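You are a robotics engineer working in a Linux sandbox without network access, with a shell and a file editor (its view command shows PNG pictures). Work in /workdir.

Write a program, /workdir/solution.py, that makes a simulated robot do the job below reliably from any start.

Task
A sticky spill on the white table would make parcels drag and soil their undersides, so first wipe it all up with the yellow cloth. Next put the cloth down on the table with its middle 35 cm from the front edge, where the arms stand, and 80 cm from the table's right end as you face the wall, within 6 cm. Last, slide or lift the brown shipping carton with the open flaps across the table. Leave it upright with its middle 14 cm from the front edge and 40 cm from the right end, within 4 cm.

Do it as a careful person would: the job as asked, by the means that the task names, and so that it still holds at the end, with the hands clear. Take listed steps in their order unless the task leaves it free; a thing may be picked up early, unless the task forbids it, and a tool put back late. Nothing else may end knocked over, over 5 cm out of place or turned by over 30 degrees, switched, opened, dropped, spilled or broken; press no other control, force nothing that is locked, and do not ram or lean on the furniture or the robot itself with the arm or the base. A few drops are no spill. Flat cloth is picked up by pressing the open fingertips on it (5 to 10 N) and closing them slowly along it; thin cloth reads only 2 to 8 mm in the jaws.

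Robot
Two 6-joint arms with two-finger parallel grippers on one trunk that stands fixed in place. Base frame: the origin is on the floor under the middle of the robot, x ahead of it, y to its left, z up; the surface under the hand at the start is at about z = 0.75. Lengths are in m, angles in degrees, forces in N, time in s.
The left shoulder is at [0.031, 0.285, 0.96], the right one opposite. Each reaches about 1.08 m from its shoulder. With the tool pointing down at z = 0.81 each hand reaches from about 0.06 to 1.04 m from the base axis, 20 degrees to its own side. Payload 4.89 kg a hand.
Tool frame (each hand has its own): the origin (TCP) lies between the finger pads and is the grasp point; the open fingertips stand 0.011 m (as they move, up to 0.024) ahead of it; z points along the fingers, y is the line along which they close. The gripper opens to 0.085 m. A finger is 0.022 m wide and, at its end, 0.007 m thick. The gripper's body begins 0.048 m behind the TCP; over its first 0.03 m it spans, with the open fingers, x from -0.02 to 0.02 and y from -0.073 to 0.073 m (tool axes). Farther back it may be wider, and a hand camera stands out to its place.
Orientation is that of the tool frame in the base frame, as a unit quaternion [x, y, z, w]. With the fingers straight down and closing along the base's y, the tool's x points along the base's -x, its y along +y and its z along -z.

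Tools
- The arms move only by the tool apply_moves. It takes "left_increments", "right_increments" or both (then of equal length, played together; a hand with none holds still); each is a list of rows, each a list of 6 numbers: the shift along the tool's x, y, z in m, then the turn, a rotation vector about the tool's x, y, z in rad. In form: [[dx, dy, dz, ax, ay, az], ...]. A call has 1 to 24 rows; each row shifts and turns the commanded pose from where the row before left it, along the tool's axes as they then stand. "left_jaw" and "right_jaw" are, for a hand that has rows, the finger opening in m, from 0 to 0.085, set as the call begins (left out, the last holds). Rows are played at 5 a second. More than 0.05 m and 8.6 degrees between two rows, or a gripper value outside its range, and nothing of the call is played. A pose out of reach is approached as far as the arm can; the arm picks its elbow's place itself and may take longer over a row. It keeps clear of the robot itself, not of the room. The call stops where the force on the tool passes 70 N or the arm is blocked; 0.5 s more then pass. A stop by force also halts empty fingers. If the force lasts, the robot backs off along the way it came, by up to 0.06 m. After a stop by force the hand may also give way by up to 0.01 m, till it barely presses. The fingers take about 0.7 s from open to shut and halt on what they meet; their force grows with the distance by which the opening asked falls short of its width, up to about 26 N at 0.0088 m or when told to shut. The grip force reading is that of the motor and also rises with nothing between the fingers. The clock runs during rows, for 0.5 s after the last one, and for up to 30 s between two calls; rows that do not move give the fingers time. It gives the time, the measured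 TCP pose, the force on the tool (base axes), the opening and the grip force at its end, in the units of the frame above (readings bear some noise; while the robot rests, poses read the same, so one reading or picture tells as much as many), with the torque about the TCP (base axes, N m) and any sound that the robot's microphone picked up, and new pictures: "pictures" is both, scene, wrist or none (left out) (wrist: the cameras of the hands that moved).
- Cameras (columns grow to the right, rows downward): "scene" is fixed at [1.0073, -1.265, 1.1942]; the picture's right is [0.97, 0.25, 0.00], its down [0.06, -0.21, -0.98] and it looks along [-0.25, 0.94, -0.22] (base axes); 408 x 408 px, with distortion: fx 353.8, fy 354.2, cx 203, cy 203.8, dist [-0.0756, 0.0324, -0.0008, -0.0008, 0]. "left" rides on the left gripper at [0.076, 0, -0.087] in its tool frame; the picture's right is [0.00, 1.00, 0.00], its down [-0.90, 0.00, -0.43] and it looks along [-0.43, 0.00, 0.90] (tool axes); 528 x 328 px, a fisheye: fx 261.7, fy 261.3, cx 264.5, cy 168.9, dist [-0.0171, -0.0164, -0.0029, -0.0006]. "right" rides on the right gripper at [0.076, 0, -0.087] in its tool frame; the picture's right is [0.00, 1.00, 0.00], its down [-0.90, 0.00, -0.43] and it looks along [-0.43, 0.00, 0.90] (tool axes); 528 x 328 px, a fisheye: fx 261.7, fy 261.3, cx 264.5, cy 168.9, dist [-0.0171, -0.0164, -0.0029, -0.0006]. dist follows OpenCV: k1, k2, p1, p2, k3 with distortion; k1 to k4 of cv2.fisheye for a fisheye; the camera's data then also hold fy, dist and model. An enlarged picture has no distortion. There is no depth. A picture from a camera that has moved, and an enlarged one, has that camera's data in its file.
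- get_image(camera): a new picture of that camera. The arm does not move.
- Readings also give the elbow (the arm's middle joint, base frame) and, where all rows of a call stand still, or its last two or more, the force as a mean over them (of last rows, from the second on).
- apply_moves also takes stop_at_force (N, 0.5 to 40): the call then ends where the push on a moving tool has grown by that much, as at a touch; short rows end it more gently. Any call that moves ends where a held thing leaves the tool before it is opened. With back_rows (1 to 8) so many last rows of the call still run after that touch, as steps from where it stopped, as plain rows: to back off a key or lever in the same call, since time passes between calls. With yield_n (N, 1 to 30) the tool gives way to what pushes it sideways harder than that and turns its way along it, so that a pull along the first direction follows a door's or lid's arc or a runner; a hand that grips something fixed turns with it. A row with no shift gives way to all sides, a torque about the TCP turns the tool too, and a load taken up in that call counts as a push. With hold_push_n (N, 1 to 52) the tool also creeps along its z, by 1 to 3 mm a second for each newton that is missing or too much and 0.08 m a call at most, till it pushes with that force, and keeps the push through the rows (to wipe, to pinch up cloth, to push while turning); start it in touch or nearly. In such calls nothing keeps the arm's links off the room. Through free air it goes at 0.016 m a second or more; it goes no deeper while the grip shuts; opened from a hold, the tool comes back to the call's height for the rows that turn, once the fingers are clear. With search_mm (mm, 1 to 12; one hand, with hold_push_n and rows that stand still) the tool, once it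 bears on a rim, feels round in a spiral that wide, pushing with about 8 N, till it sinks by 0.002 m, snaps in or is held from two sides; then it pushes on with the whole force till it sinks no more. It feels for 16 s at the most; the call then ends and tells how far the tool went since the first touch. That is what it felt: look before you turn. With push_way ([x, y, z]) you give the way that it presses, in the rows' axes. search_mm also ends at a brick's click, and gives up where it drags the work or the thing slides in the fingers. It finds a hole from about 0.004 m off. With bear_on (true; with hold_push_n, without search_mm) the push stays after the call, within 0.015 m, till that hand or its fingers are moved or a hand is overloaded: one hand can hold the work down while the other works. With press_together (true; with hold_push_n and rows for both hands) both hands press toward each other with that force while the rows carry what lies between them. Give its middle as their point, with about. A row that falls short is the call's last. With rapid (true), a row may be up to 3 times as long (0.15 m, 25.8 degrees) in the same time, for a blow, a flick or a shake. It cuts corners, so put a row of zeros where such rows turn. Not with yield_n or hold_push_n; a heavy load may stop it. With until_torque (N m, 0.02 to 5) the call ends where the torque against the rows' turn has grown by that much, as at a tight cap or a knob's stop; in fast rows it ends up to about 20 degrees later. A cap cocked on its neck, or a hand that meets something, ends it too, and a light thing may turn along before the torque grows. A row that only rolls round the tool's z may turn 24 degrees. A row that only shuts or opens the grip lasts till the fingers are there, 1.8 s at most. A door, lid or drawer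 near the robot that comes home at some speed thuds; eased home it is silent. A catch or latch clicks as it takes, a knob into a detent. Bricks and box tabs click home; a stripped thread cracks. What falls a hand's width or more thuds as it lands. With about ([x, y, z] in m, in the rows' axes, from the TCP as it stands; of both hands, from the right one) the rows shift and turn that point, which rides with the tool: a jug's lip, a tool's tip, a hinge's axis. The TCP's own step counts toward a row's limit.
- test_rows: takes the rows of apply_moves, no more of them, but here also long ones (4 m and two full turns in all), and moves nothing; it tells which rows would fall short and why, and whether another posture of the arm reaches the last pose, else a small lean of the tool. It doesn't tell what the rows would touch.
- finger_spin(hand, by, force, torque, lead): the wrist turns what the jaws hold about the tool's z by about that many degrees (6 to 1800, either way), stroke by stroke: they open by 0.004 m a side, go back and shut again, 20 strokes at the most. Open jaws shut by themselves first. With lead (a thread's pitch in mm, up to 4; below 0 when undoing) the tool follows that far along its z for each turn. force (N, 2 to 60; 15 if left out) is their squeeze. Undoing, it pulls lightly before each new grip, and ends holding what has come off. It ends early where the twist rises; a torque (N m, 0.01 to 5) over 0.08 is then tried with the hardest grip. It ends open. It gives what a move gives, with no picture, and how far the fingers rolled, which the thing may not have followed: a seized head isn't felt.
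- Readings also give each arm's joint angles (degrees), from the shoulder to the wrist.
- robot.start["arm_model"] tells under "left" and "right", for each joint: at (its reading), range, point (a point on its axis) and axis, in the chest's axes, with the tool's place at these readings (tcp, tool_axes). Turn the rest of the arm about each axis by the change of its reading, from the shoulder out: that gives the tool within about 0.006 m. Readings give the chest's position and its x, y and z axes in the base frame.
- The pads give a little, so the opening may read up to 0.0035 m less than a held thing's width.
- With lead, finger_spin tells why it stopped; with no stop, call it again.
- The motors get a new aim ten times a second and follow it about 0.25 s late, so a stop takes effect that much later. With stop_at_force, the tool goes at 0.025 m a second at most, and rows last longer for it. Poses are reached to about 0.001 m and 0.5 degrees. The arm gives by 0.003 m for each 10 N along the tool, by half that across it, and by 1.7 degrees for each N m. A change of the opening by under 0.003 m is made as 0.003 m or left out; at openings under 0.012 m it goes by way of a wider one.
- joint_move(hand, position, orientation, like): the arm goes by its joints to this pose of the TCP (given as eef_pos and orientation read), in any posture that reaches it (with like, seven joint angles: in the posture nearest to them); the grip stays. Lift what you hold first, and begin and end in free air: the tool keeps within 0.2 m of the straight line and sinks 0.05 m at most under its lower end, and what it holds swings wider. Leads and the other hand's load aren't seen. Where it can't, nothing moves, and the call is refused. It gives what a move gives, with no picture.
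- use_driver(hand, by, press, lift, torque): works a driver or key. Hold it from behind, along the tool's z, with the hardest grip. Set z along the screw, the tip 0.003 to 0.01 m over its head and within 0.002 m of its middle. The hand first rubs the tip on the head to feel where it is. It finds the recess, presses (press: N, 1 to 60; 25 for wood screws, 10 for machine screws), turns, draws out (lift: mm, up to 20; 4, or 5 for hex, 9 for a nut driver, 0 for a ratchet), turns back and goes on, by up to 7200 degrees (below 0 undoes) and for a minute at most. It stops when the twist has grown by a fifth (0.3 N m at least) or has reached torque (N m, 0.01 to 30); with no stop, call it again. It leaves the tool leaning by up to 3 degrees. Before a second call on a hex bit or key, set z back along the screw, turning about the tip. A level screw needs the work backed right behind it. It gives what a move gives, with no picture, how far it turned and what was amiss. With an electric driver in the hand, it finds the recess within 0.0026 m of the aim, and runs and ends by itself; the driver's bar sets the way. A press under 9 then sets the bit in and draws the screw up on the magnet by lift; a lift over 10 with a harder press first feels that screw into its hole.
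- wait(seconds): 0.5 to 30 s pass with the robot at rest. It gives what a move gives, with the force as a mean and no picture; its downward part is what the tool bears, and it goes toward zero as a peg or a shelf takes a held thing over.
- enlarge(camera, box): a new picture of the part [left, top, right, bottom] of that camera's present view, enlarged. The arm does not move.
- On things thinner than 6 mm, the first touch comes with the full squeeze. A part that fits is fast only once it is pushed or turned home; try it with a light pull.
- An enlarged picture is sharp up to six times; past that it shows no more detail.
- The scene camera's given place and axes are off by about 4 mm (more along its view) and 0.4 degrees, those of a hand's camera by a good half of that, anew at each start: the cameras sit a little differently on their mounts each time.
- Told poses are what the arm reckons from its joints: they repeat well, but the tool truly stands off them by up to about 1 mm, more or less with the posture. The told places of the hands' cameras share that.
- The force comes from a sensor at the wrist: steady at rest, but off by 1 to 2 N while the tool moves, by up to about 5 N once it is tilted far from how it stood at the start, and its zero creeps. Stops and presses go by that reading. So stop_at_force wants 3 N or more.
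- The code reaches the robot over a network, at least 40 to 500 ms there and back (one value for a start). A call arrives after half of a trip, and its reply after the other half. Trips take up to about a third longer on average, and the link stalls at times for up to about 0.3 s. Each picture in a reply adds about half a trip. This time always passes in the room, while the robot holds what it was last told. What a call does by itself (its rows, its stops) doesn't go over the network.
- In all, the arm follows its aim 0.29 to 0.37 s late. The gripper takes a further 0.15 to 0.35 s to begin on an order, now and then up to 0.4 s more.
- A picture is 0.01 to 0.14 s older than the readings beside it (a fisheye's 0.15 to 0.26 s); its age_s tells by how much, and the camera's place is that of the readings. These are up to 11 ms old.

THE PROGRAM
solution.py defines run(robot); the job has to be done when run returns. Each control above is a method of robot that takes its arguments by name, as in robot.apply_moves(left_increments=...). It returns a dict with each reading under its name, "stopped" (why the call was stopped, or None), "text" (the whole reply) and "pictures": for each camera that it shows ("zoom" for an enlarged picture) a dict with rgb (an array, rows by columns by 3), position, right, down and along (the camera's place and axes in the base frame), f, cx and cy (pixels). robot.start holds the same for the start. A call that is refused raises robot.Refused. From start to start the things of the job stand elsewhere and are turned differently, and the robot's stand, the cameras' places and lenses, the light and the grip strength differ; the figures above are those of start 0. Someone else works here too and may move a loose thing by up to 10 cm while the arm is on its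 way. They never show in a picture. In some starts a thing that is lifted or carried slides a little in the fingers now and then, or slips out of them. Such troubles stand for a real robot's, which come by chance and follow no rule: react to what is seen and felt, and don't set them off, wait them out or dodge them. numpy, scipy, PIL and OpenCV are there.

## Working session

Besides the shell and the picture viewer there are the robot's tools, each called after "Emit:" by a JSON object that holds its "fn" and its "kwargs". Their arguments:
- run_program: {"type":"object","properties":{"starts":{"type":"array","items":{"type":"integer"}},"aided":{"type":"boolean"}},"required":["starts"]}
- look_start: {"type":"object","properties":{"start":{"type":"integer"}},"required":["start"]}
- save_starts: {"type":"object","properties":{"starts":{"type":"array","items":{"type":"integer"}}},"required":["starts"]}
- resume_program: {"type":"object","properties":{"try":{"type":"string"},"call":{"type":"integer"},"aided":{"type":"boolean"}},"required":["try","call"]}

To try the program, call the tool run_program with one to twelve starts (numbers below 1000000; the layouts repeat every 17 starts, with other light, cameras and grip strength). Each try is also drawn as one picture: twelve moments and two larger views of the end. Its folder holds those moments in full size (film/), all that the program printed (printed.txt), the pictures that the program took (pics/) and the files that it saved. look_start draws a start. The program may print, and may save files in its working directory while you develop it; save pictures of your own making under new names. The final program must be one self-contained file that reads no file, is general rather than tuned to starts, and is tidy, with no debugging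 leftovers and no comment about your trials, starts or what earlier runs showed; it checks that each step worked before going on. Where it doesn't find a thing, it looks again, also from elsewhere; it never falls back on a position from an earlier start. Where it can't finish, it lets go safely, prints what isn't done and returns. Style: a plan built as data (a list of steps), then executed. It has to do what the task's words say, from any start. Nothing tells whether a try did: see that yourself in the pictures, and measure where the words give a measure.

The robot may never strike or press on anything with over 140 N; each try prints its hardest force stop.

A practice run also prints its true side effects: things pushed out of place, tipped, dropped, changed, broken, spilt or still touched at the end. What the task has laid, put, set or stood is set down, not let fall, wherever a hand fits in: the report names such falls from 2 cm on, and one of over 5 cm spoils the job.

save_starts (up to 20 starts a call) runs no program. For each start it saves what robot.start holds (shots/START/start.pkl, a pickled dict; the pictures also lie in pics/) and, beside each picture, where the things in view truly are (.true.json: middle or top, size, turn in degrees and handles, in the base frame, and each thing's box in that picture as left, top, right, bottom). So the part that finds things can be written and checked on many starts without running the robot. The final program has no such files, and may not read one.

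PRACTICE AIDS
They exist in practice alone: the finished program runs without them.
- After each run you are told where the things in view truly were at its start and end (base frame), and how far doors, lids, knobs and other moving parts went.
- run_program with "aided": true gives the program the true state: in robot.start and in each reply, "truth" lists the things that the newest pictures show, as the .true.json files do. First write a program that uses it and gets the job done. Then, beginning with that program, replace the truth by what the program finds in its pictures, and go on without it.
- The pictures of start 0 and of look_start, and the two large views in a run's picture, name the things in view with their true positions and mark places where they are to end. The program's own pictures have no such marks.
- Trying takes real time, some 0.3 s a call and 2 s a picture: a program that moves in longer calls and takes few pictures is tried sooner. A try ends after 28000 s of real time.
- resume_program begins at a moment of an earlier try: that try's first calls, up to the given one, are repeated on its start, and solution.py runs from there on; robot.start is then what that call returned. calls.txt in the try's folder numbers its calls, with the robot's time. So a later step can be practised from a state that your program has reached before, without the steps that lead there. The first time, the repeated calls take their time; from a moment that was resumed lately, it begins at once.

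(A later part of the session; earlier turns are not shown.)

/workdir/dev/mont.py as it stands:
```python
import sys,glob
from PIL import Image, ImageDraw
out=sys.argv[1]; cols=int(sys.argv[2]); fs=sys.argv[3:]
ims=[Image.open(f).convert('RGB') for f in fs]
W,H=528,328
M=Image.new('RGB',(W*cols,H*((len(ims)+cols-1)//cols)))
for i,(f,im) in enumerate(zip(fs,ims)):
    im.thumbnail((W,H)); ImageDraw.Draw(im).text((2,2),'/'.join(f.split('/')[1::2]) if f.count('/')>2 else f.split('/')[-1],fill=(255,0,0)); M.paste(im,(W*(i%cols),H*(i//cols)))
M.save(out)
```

Emit:
{"fn": "run_program", "kwargs": {"starts": [0,2,8], "aided": true}}

```text
start 0: the program ran to its end; ended at 246 s after 91 calls; force stops 0; side effects: none; picture: runs/009_start0/film.png
truly, at the start (base frame, m): polishing cloth middle [0.553, -0.253, 0.751], its own corners [[0.475, -0.179, 0.751], [0.481, -0.326, 0.753], [0.628, -0.324, 0.753], [0.622, -0.177, 0.751]], 100% lying open; white table top top [0.93, 0.27, 0.75], turned -90.0 degrees; mailing carton middle [0.587, 0.227, 0.781], turned -9.0 degrees; table front strip top [0.525, 0.05, 0.75], turned -90.0 degrees; mailing carton front flap middle [0.577, 0.162, 0.848], turned to 6.0 degrees (shut -90.0, open 60.0); mailing carton left flap middle [0.502, 0.24, 0.843], turned to 7.0 degrees (shut -90.0, open 60.0); mailing carton back flap middle [0.597, 0.29, 0.848], turned to 4.0 degrees (shut -90.0, open 60.0); mailing carton right flap middle [0.671, 0.214, 0.843], turned to 5.0 degrees (shut -90.0, open 60.0); postal scale tare button middle [0.694, -0.335, 0.769], slid to -0.0 (shut 0.0, open 0.002); postal scale middle [0.78, -0.28, 0.759], turned -90.0 degrees; pen middle [0.715, -0.425, 0.755], turned -30.0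 degrees; packing card middle [0.73, -0.56, 0.75], turned -93.0 degrees; tiny chain bell middle [0.825, 0.167, 0.756], turned to 0.0 degrees (shut 0.0, open 360.0)
truly, at the end (base frame, m): polishing cloth middle [0.742, 0.066, 0.759], its own corners [[0.681, 0.099, 0.751], [0.69, 0.043, 0.751], [0.772, 0.061, 0.751], [0.767, 0.099, 0.752]], 29% lying open; white table top top [0.93, 0.27, 0.75], turned -90.0 degrees; mailing carton middle [0.527, -0.333, 0.781], turned -10.0 degrees; table front strip top [0.525, 0.05, 0.75], turned -90.0 degrees; mailing carton front flap middle [0.517, -0.394, 0.848], turned to 0.2 degrees (shut -90.0, open 60.0); mailing carton left flap middle [0.443, -0.318, 0.843], turned to 7.0 degrees (shut -90.0, open 60.0); mailing carton right flap middle [0.611, -0.347, 0.843], turned to 5.0 degrees (shut -90.0, open 60.0); mailing carton back flap middle [0.538, -0.269, 0.848], turned to 4.5 degrees (shut -90.0, open 60.0)
truly, parts that move: mailing carton front flap turns from -90 (shut) to 60 (open) degrees: 6 at the start, 0.1 to 6 on the way, 0.2 at the end; mailing carton left flap turns from -90 (shut) to 60 (open) degrees: 7 at the start, 7 to 7 on the way, 7 at the end; mailing carton back flap turns from -90 (shut) to 60 (open) degrees: 4 at the start, 4 to 4.5 on the way, 4.5 at the end; mailing carton right flap turns from -90 (shut) to 60 (open) degrees: 5 at the start, 5 to 5 on the way, 5 at the end; postal scale tare button slides from 0 (shut) to 2 (open) mm: -0 at the start, -0 to -0 on the way, -0 at the end; tiny chain bell turns from 0 (shut) to 360 (open) degrees: 0 at the start, 0 to 0 on the way, 0 at the end; medium chain bell turns from 0 (shut) to 360 (open) degrees: -1.3 at the start, -1.3 to -1.3 on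 the way, -1.3 at the end; small chain bell turns from 0 (shut) to 360 (open) degrees: -0.2 at the start, -0.2 to -0.2 on the way, -0.2 at the end
-0.4, 0.1, 0.8] w 0.0252  
      TRUE mini cow bell [0.975 0.115 0.762] -> [0.957 0.151 0.762] -81.0 0
      TRUE mini cow bell [0.957 0.151 0.762] -> [0.975 0.115 0.762] -83.0 0
   #78 t209.1 right n2 {'right_jaw': 0.012} [0.574, 0.166, 0.8456] F [-0.7, 0.3, 0.9] w 0.012  
      TRUE mini cow bell [0.975 0.115 0.762] -> [0.957 0.151 0.762] -81.0 0
      TRUE mini cow bell [0.957 0.151 0.762] -> [0.975 0.115 0.762] -83.0 0
   #79 t210.8 right n2 {'right_jaw': 0.0} [0.574, 0.166, 0.8455] F [-0.7, -0.1, 1.2] w 0.0029  
      TRUE mini cow bell [0.975 0.115 0.762] -> [0.957 0.151 0.762] -81.0 0
      TRUE mini cow bell [0.957 0.151 0.762] -> [0.975 0.115 0.762] -83.0 0
   #80 t216.5 right n24 {} [0.5173, -0.0443, 0.8456] F [-0.3, 1.1, 0.6] w 0.0029  
      TRUE mailing carton [0.587 0.227 0.781] -> [0.531 0.017 0.781] -10.0 0
   #81 t222.2 right n24 {} [0.514, -0.3231, 0.8456] F [0.5, 0.9, 0.0] w 0.0029  
      TRUE mailing carton [0.531 0.017 0.781] -> [ 0.529 -0.262  0.781] -10.0 0
   #82 t224.3 right n6 {} [0.5131, -0.3932, 0.8457] F [0.1, 0.9, 0.8] w 0.0029  
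      TRUE mailing carton [ 0.529 -0.262  0.781] -> [ 0.527 -0.333  0.781] -10.0 0
   #83 t226.2 right n3 {'right_jaw': 0.03} [0.5132, -0.3931, 0.8457] F [0.1, 0.9, 0.7] w 0.0299  
   #84 t228.9 right n3 {'right_jaw': 0.085} [0.5131, -0.3931, 0.8457] F [0.5, 1.0, 0.7] w 0.0853  
   #85 t230.6 right n4 {} [0.5129, -0.393, 0.9064] F [0.0, 0.2, 0.0] w 0.0853  
   #86 t232.8 right n7 {} [0.5249, -0.3321, 1.14] F [0.5, -1.2, 0.3] w 0.0853  
   #87 t233.9 right n1 {'pictures': 'wrist'} [0.5248, -0.3324, 1.1395] F [0.1, -1.4, -0.2] w 0.0853  
carton at [0.137 0.404] from the front edge and right end
slide the carton: done
   #88 t236.5 right n7 {} [0.4005, -0.5798, 1.1392] F [0.4, -0.1, 0.8] w 0.0853  
   #89 t240.7 left n16 {} [0.7454, 0.0663, 1.1404] F [-0.3, 0.7, -0.1] w 0.0853  
      TRUE mini cow bell [0.975 0.115 0.762] -> [0.957 0.151 0.762] -81.0 0
      TRUE mini cow bell [0.957 0.151 0.762] -> [0.975 0.115 0.762] -83.0 0
   #90 t241.8 left n1 {'pictures': 'wrist'} [0.7454, 0.0665, 1.1407] F [-0.2, 1.2, -0.2] w 0.0853  
      TRUE mini cow bell [0.975 0.115 0.762] -> [0.957 0.151 0.762] -81.0 0
      TRUE mini cow bell [0.957 0.151 0.762] -> [0.975 0.115 0.762] -83.0 0
cloth at [0.356 0.8  ] from the front edge and right end
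see that the cloth is still in place: done
   #91 t246.0 left n16 {} [0.4013, 0.5804, 1.1385] F [-0.6, 0.6, -0.4] w 0.0853  
clear the hands: done
The job is done.
..........

start 2: the program ran to its end; ended at 242 s after 88 calls; force stops 0; side effects: none; picture: runs/009_start2/film.png
truly, at the start (base frame, m): polishing cloth middle [0.603, -0.153, 0.751], its own corners [[0.525, -0.079, 0.751], [0.531, -0.226, 0.753], [0.678, -0.224, 0.753], [0.672, -0.077, 0.751]], 100% lying open; white table top top [0.98, 0.37, 0.75], turned -90.0 degrees; mailing carton middle [0.646, 0.237, 0.781], turned -54.0 degrees; table front strip top [0.575, 0.15, 0.75], turned -90.0 degrees; mailing carton back flap middle [0.698, 0.274, 0.848], turned to 4.0 degrees (shut -90.0, open 60.0); mailing carton left flap middle [0.596, 0.307, 0.843], turned to 7.0 degrees (shut -90.0, open 60.0); mailing carton right flap middle [0.695, 0.168, 0.843], turned to 5.0 degrees (shut -90.0, open 60.0); mailing carton front flap middle [0.593, 0.199, 0.848], turned to 6.0 degrees (shut -90.0, open 60.0); tiny chain bell middle [0.875, 0.267, 0.756], turned to 0.0 degrees (shut 0.0, open 360.0); tiny string bell middle [0.863, 0.404, 0.761], turned to 0.1 degrees (shut 0.0, open 360.0); postal scale tare button middle [0.744, -0.235, 0.769], slid to -0.0 (shut 0.0, open 0.002); pen middle [0.765, -0.325, 0.755], turned -30.0 degrees; small chain bell middle [0.926, 0.169, 0.756], turned to -0.2 degrees (shut 0.0, open 360.0); mini cow bell clip jaw middle [1.004, 0.251, 0.793], turned to -0.0 degrees (shut 0.0, open 32.0); postal scale middle [0.83, -0.18, 0.759], turned -90.0 degrees; ribbed bell middle [1.005, 0.297, 0.766], turned -42.0 degrees
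truly, at the end (base frame, m): polishing cloth middle [0.811, 0.156, 0.758], its own corners [[0.792, 0.08, 0.751], [0.843, 0.161, 0.751], [0.786, 0.214, 0.755], [0.765, 0.173, 0.751]], 35% lying open; white table top top [0.98, 0.37, 0.75], turned -90.0 degrees; mailing carton middle [0.583, -0.226, 0.781], turned -55.0 degrees; table front strip top [0.575, 0.15, 0.75], turned -90.0 degrees; mailing carton front flap middle [0.53, -0.263, 0.848], turned to 6.0 degrees (shut -90.0, open 60.0)
truly, parts that move: mailing carton back flap turns from -90 (shut) to 60 (open) degrees: 4 at the start, 4 to 4 on the way, 4 at the end; mailing carton left flap turns from -90 (shut) to 60 (open) degrees: 7 at the start, -0 to 7 on the way, 0 at the end; mailing carton right flap turns from -90 (shut) to 60 (open) degrees: 5 at the start, 5 to 5.5 on the way, 5.5 at the end; mailing carton front flap turns from -90 (shut) to 60 (open) degrees: 6 at the start, 6 to 6 on the way, 6 at the end; tiny chain bell turns from 0 (shut) to 360 (open) degrees: 0 at the start, 0 to 0 on the way, 0 at the end; tiny string bell turns from 0 (shut) to 360 (open) degrees: 0.1 at the start, 0.1 to 0.1 on the way, 0.1 at the end; postal scale tare button slides from 0 (shut) to 2 (open) mm: -0 at the start, -0 to -0 on the way, -0 at the end; small chain bell turns from 0 (shut) to 360 (open) degrees: -0.2 at the start, -0.2 to -0.2 on the way, -0.2 at the end
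66, 0.3003, 0.9075] F [0.3, 0.2, 0.2] w 0.0853  
      TRUE mini cow bell [1.025 0.215 0.762] -> [1.007 0.251 0.762] -81.0 0
   #71 t191.2 left n1 {'pictures': 'wrist'} [0.5965, 0.3002, 0.9076] F [0.0, 0.3, 0.4] w 0.0853  
DBG left 0 35.5 [[ 0.64420032  0.23472045]
 [ 0.5806255  -0.22751476]] [  0.644   0.235 125.5  ] [  0.646   0.236 125.5  ]
   #72 t194.8 left n13 {'stop_at_force': 4.0} [0.5969, 0.2999, 0.8461] F [0.0, 0.1, 0.3] w 0.0853  
   #73 t196.7 left n2 {'left_jaw': 0.05} [0.5969, 0.2999, 0.8462] F [-0.3, 0.0, 0.3] w 0.0505  
   #74 t198.6 left n2 {'left_jaw': 0.025} [0.5969, 0.2999, 0.8462] F [0.0, -0.1, 0.3] w 0.0253  
   #75 t200.2 left n2 {'left_jaw': 0.012} [0.5969, 0.2999, 0.8462] F [-0.2, -0.1, 0.3] w 0.0125  
   #76 t202.1 left n2 {'left_jaw': 0.0} [0.5969, 0.2999, 0.8462] F [0.0, 0.0, 0.4] w 0.0027  
   #77 t207.7 left n24 {} [0.5333, 0.0936, 0.8462] F [0.2, 0.1, -0.1] w 0.0027  
      TRUE mailing carton [0.646 0.237 0.781] -> [0.583 0.028 0.781] -55.0 0
   #78 t213.0 left n22 {} [0.533, -0.1605, 0.8462] F [-0.3, 1.7, 2.4] w 0.0027  
      TRUE mailing carton [0.583 0.028 0.781] -> [ 0.583 -0.225  0.781] -55.0 0
   #79 t215.0 left n3 {'left_jaw': 0.03} [0.5329, -0.1607, 0.845] F [-0.1, 0.5, 0.0] w 0.03  
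   #80 t217.3 left n3 {'left_jaw': 0.085} [0.5329, -0.1607, 0.845] F [0.0, 0.3, -0.1] w 0.0853  
   #81 t218.9 left n4 {} [0.5325, -0.1607, 0.9077] F [-0.1, 0.0, -0.6] w 0.0853  
   #82 t224.2 left n22 {} [0.3956, 0.5782, 1.1425] F [0.0, -0.2, -0.2] w 0.0853  
   #83 t228.0 right n10 {} [0.5798, -0.2285, 1.1401] F [-0.1, -0.1, 0.1] w 0.0853  
   #84 t229.9 right n1 {'pictures': 'wrist'} [0.5798, -0.2285, 1.1401] F [-0.3, -0.4, 0.1] w 0.0853  
carton at [0.151 0.397] from the front edge and right end
slide the carton: done
   #85 t233.1 right n10 {} [0.3995, -0.5792, 1.1403] F [-0.1, -0.4, -0.2] w 0.0853  
   #86 t237.0 left n15 {} [0.8005, 0.1513, 1.1391] F [-0.2, -0.7, -1.3] w 0.0853  
      TRUE mini cow bell [1.007 0.251 0.762] -> [1.025 0.215 0.762] -83.0 0
   #87 t238.0 left n1 {'pictures': 'wrist'} [0.8006, 0.1518, 1.1393] F [-0.1, 0.5, -0.4] w 0.0853  
      TRUE mini cow bell [1.025 0.215 0.762] -> [1.007 0.251 0.762] -81.0 0
      TRUE mini cow bell [1.007 0.251 0.762] -> [1.025 0.215 0.762] -83.0 0
cloth at [0.371 0.777] from the front edge and right end
see that the cloth is still in place: done
   #88 t242.0 left n15 {} [0.4011, 0.5806, 1.1398] F [0.2, -0.2, -0.2] w 0.0853  
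clear the hands: done
The job is done.
..........

start 8: the program ran to its end; ended at 231 s after 88 calls; force stops 0; side effects: none; picture: runs/009_start8/film.png
truly, at the start (base frame, m): polishing cloth middle [0.653, -0.153, 0.751], its own corners [[0.575, -0.079, 0.751], [0.581, -0.226, 0.753], [0.728, -0.224, 0.753], [0.722, -0.077, 0.751]], 100% lying open; white table top top [1.03, 0.37, 0.75], turned -90.0 degrees; mailing carton middle [0.598, 0.226, 0.781], turned 114.0 degrees; table front strip top [0.625, 0.15, 0.75], turned -90.0 degrees; mailing carton front flap middle [0.658, 0.252, 0.848], turned to 6.0 degrees (shut -90.0, open 60.0); mailing carton right flap middle [0.564, 0.303, 0.843], turned to 5.0 degrees (shut -90.0, open 60.0); mailing carton back flap middle [0.539, 0.2, 0.848], turned to 4.0 degrees (shut -90.0, open 60.0); mailing carton left flap middle [0.633, 0.147, 0.843], turned to 7.0 degrees (shut -90.0, open 60.0); postal scale tare button middle [0.794, -0.235, 0.769], slid to -0.0 (shut 0.0, open 0.002); pen middle [0.815, -0.325, 0.755], turned -30.0 degrees; tiny chain bell middle [0.925, 0.267, 0.756], turned to 0.0 degrees (shut 0.0, open 360.0)
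truly, at the end (base frame, m): polishing cloth middle [0.834, 0.173, 0.759], its own corners [[0.807, 0.211, 0.751], [0.786, 0.143, 0.76], [0.875, 0.145, 0.751], [0.869, 0.23, 0.751]], 40% lying open; white table top top [1.03, 0.37, 0.75], turned -90.0 degrees; mailing carton middle [0.627, -0.231, 0.781], turned 113.0 degrees; table front strip top [0.625, 0.15, 0.75], turned -90.0 degrees
truly, parts that move: mailing carton front flap turns from -90 (shut) to 60 (open) degrees: 6 at the start, 6 to 6.3 on the way, 6.3 at the end; mailing carton right flap turns from -90 (shut) to 60 (open) degrees: 5 at the start, 5 to 5 on the way, 5 at the end; mailing carton back flap turns from -90 (shut) to 60 (open) degrees: 4 at the start, 0.1 to 4 on the way, 0.3 at the end; mailing carton left flap turns from -90 (shut) to 60 (open) degrees: 7 at the start, 7 to 7 on the way, 7 at the end; postal scale tare button slides from 0 (shut) to 2 (open) mm: -0 at the start, -0 to -0 on the way, -0 at the end; tiny chain bell turns from 0 (shut) to 360 (open) degrees: 0 at the start, 0 to 0 on the way, 0 at the end; small chain bell turns from 0 (shut) to 360 (open) degrees: -0.2 at the start, -0.2 to -0.2 on the way, -0.2 at the end; medium chain bell clapper turns from -25 (shut) to 25 (open) degrees: 0 at the start, 0 to 0 on the way, 0 at the end
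 
   #67 t175.6 right n11 {} [0.3995, -0.58, 1.1398] F [0.2, 0.5, 0.8] w 0.0853  
   #68 t178.6 left n11 {} [0.5969, 0.2226, 1.1397] F [0.4, -0.5, 0.3] w 0.0853  
   #69 t179.5 left n1 {'pictures': 'wrist'} [0.597, 0.2227, 1.1396] F [0.1, -0.2, 0.3] w 0.0853  
   #70 t182.5 left n11 {} [0.3987, 0.5793, 1.1413] F [1.1, 0.1, 1.7] w 0.0853  
   #71 t187.8 right n23 {} [0.5402, 0.1982, 0.908] F [0.3, 0.1, 1.0] w 0.0853  
   #72 t188.8 right n1 {'pictures': 'wrist'} [0.5404, 0.1979, 0.9081] F [0.9, 0.2, 0.8] w 0.0853  
DBG right 1 113.0 [[ 0.5958035   0.22245734]
 [ 0.62742682 -0.23499554]] [  0.596   0.222 113.   ] [  0.599   0.227 113.5  ]
   #73 t192.2 right n13 {'stop_at_force': 4.0} [0.5403, 0.1982, 0.8461] F [1.0, 0.5, 0.8] w 0.0853  
   #74 t194.0 right n2 {'right_jaw': 0.05} [0.5403, 0.1982, 0.8461] F [1.0, 0.9, 0.8] w 0.0505  
   #75 t195.7 right n2 {'right_jaw': 0.025} [0.5403, 0.1982, 0.8461] F [0.9, 0.8, 0.9] w 0.0253  
   #76 t197.4 right n2 {'right_jaw': 0.012} [0.5403, 0.1982, 0.8461] F [0.9, 0.7, 0.6] w 0.0125  
   #77 t199.0 right n2 {'right_jaw': 0.0} [0.5403, 0.1981, 0.8461] F [0.9, 0.8, 0.7] w 0.0027  
   #78 t204.5 right n24 {} [0.5582, -0.0748, 0.8468] F [0.1, 0.9, 0.2] w 0.0027  
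      TRUE mailing carton [0.598 0.226 0.781] -> [ 0.614 -0.049  0.782] 113.0 0
   #79 t208.4 right n16 {} [0.5711, -0.2572, 0.8472] F [0.2, 0.3, 0.7] w 0.0027  
      TRUE mailing carton [ 0.614 -0.049  0.782] -> [ 0.627 -0.231  0.782] 113.0 1
   #80 t210.2 right n3 {'right_jaw': 0.03} [0.5711, -0.2572, 0.8469] F [0.1, 0.1, 0.4] w 0.03  
   #81 t212.1 right n3 {'right_jaw': 0.085} [0.5711, -0.2573, 0.8469] F [0.2, 0.6, 0.5] w 0.0853  
   #82 t213.7 right n4 {} [0.5716, -0.2569, 0.9068] F [-0.2, 0.4, -0.5] w 0.0853  
   #83 t217.8 right n17 {} [0.6271, -0.2343, 1.1407] F [0.3, 0.2, -0.2] w 0.0853  
   #84 t218.7 right n1 {'pictures': 'wrist'} [0.6272, -0.2343, 1.1407] F [0.3, -0.1, -0.1] w 0.0853  
carton at [0.143 0.4  ] from the front edge and right end
slide the carton: done
   #85 t222.0 right n11 {} [0.3991, -0.5793, 1.1419] F [0.4, 0.0, 0.6] w 0.0853  
   #86 t225.7 left n15 {} [0.8098, 0.1803, 1.1409] F [0.4, -0.4, 0.5] w 0.0853  
   #87 t226.6 left n1 {'pictures': 'wrist'} [0.8099, 0.1808, 1.1404] F [0.6, -0.6, -0.1] w 0.0853  
cloth at [0.345 0.806] from the front edge and right end
see that the cloth is still in place: done
   #88 t230.5 left n15 {} [0.3991, 0.5787, 1.1413] F [0.7, -0.4, 0.6] w 0.0853  
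clear the hands: done
The job is done.
..........
```

```bash
cd /workdir; for s in 0 2 8; do echo == $s; grep -v -e "cow bell" -e '^   #' runs/009_start$s/printed.txt | grep -v "TRUE polishing" | cut -c1-160; done; ls runs/009_start8/pics/*.png
```

```text
== 0
table corner [ 0.382 -0.731], cloth [ 0.547 -0.253], spill [ 0.565 -0.05 ], carton [ 0.578  0.233 -8.   ]
find the things: done
pick up the cloth: done
stains left: 0.0 cm2
wipe up the spill: done
cloth at [0.356 0.8  ] from the front edge and right end
put the cloth down: done
stains left: 0.0 cm2
see that the table is clean: done
DBG right 1 -9.5 [[ 0.58909464  0.22530084]
 [ 0.52517198 -0.33244841]] [  0.589   0.225 170.5  ] [  0.582   0.227 170.   ]
      TRUE mailing carton [0.587 0.227 0.781] -> [0.531 0.017 0.781] -10.0 0
      TRUE mailing carton [0.531 0.017 0.781] -> [ 0.529 -0.262  0.781] -10.0 0
      TRUE mailing carton [ 0.529 -0.262  0.781] -> [ 0.527 -0.333  0.781] -10.0 0
carton at [0.137 0.404] from the front edge and right end
slide the carton: done
cloth at [0.356 0.8  ] from the front edge and right end
see that the cloth is still in place: done
clear the hands: done
The job is done.
..........
== 2
table corner [ 0.441 -0.628], cloth [ 0.605 -0.154], spill [0.621 0.044], carton [  0.645   0.238 126.5  ]
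find the things: done
pick up the cloth: done
stains left: 0.0 cm2
wipe up the spill: done
cloth at [0.371 0.777] from the front edge and right end
put the cloth down: done
stains left: 0.0 cm2
see that the table is clean: done
DBG left 0 35.5 [[ 0.64420032  0.23472045]
 [ 0.5806255  -0.22751476]] [  0.644   0.235 125.5  ] [  0.646   0.236 125.5  ]
      TRUE mailing carton [0.646 0.237 0.781] -> [0.583 0.028 0.781] -55.0 0
      TRUE mailing carton [0.583 0.028 0.781] -> [ 0.583 -0.225  0.781] -55.0 0
carton at [0.151 0.397] from the front edge and right end
slide the carton: done
cloth at [0.371 0.777] from the front edge and right end
see that the cloth is still in place: done
clear the hands: done
The job is done.
..........
== 8
table corner [ 0.487 -0.635], cloth [ 0.651 -0.157], spill [0.672 0.045], carton [  0.596   0.226 111.5  ]
find the things: done
pick up the cloth: done
stains left: 0.0 cm2
wipe up the spill: done
cloth at [0.345 0.806] from the front edge and right end
put the cloth down: done
stains left: 0.0 cm2
see that the table is clean: done
DBG right 1 113.0 [[ 0.5958035   0.22245734]
 [ 0.62742682 -0.23499554]] [  0.596   0.222 113.   ] [  0.599   0.227 113.5  ]
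      TRUE mailing carton [0.598 0.226 0.781] -> [ 0.614 -0.049  0.782] 113.0 0
      TRUE mailing carton [ 0.614 -0.049  0.782] -> [ 0.627 -0.231  0.782] 113.0 1
carton at [0.143 0.4  ] from the front edge and right end
slide the carton: done
cloth at [0.345 0.806] from the front edge and right end
see that the cloth is still in place: done
clear the hands: done
The job is done.
..........
runs/009_start8/pics/000_left.png
runs/009_start8/pics/000_right.png
runs/009_start8/pics/000_scene.png
runs/009_start8/pics/003_left.png
runs/009_start8/pics/004_right.png
runs/009_start8/pics/008_left.png
runs/009_start8/pics/012_right.png
runs/009_start8/pics/017_left.png
runs/009_start8/pics/020_left.png
runs/009_start8/pics/069_left.png
runs/009_start8/pics/081_left.png
runs/009_start8/pics/083_left.png
runs/009_start8/pics/085_left.png
runs/009_start8/pics/089_right.png
runs/009_start8/pics/093_left.png
runs/009_start8/pics/096_right.png
runs/009_start8/pics/111_right.png
runs/009_start8/pics/115_left.png
```

View /workdir/runs/009_start8/film.png

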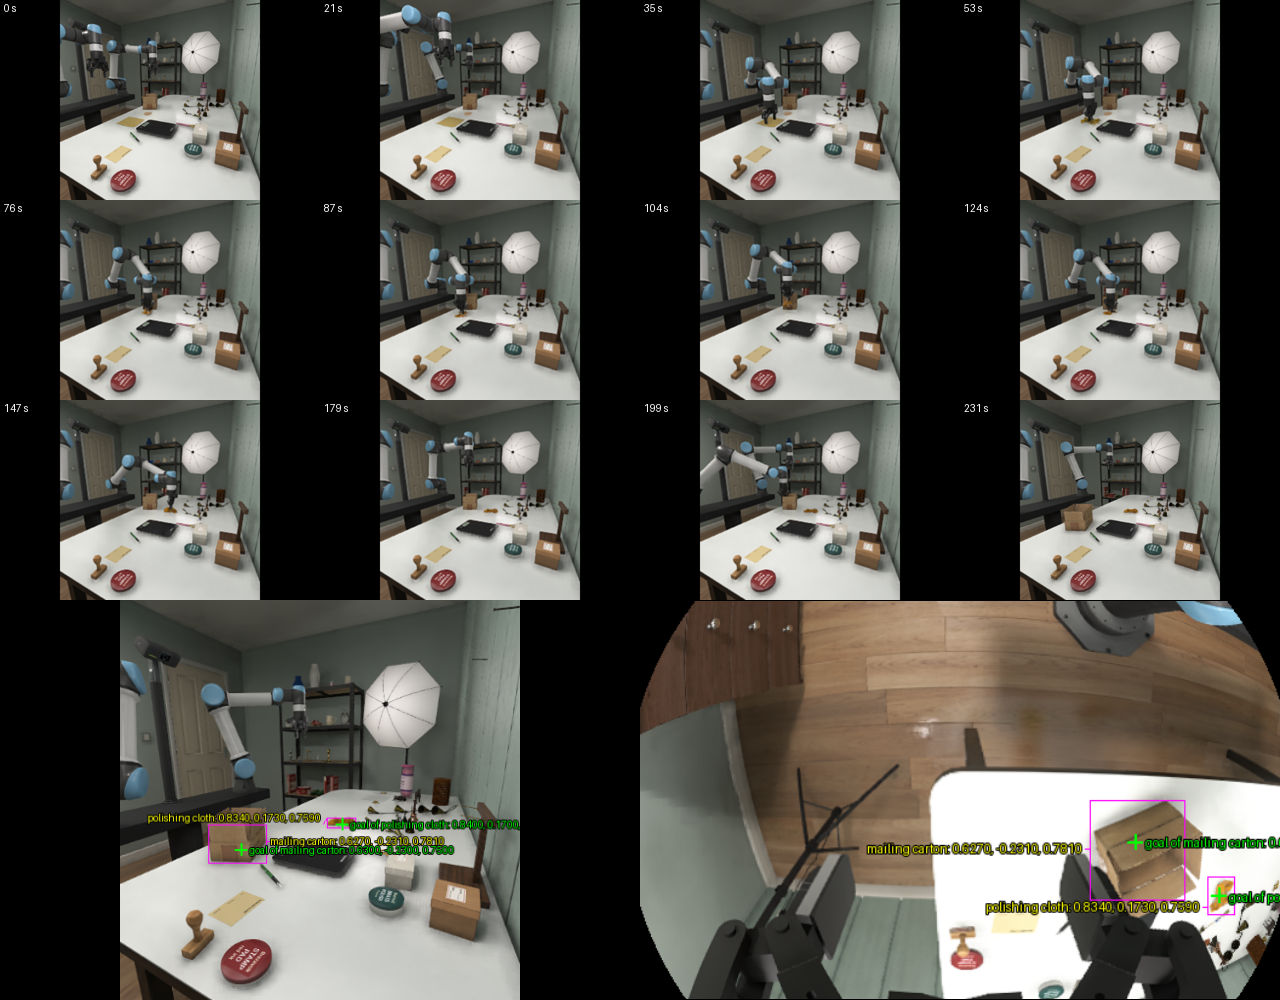

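```bash
cd /workdir; p=runs/009_start8/pics; python3 dev/mont.py dev/o.png 3 $p/020_left.png $p/069_left.png $p/081_left.png $p/083_left.png $p/096_right.png $p/115_left.png
```

```text
(no output)
```

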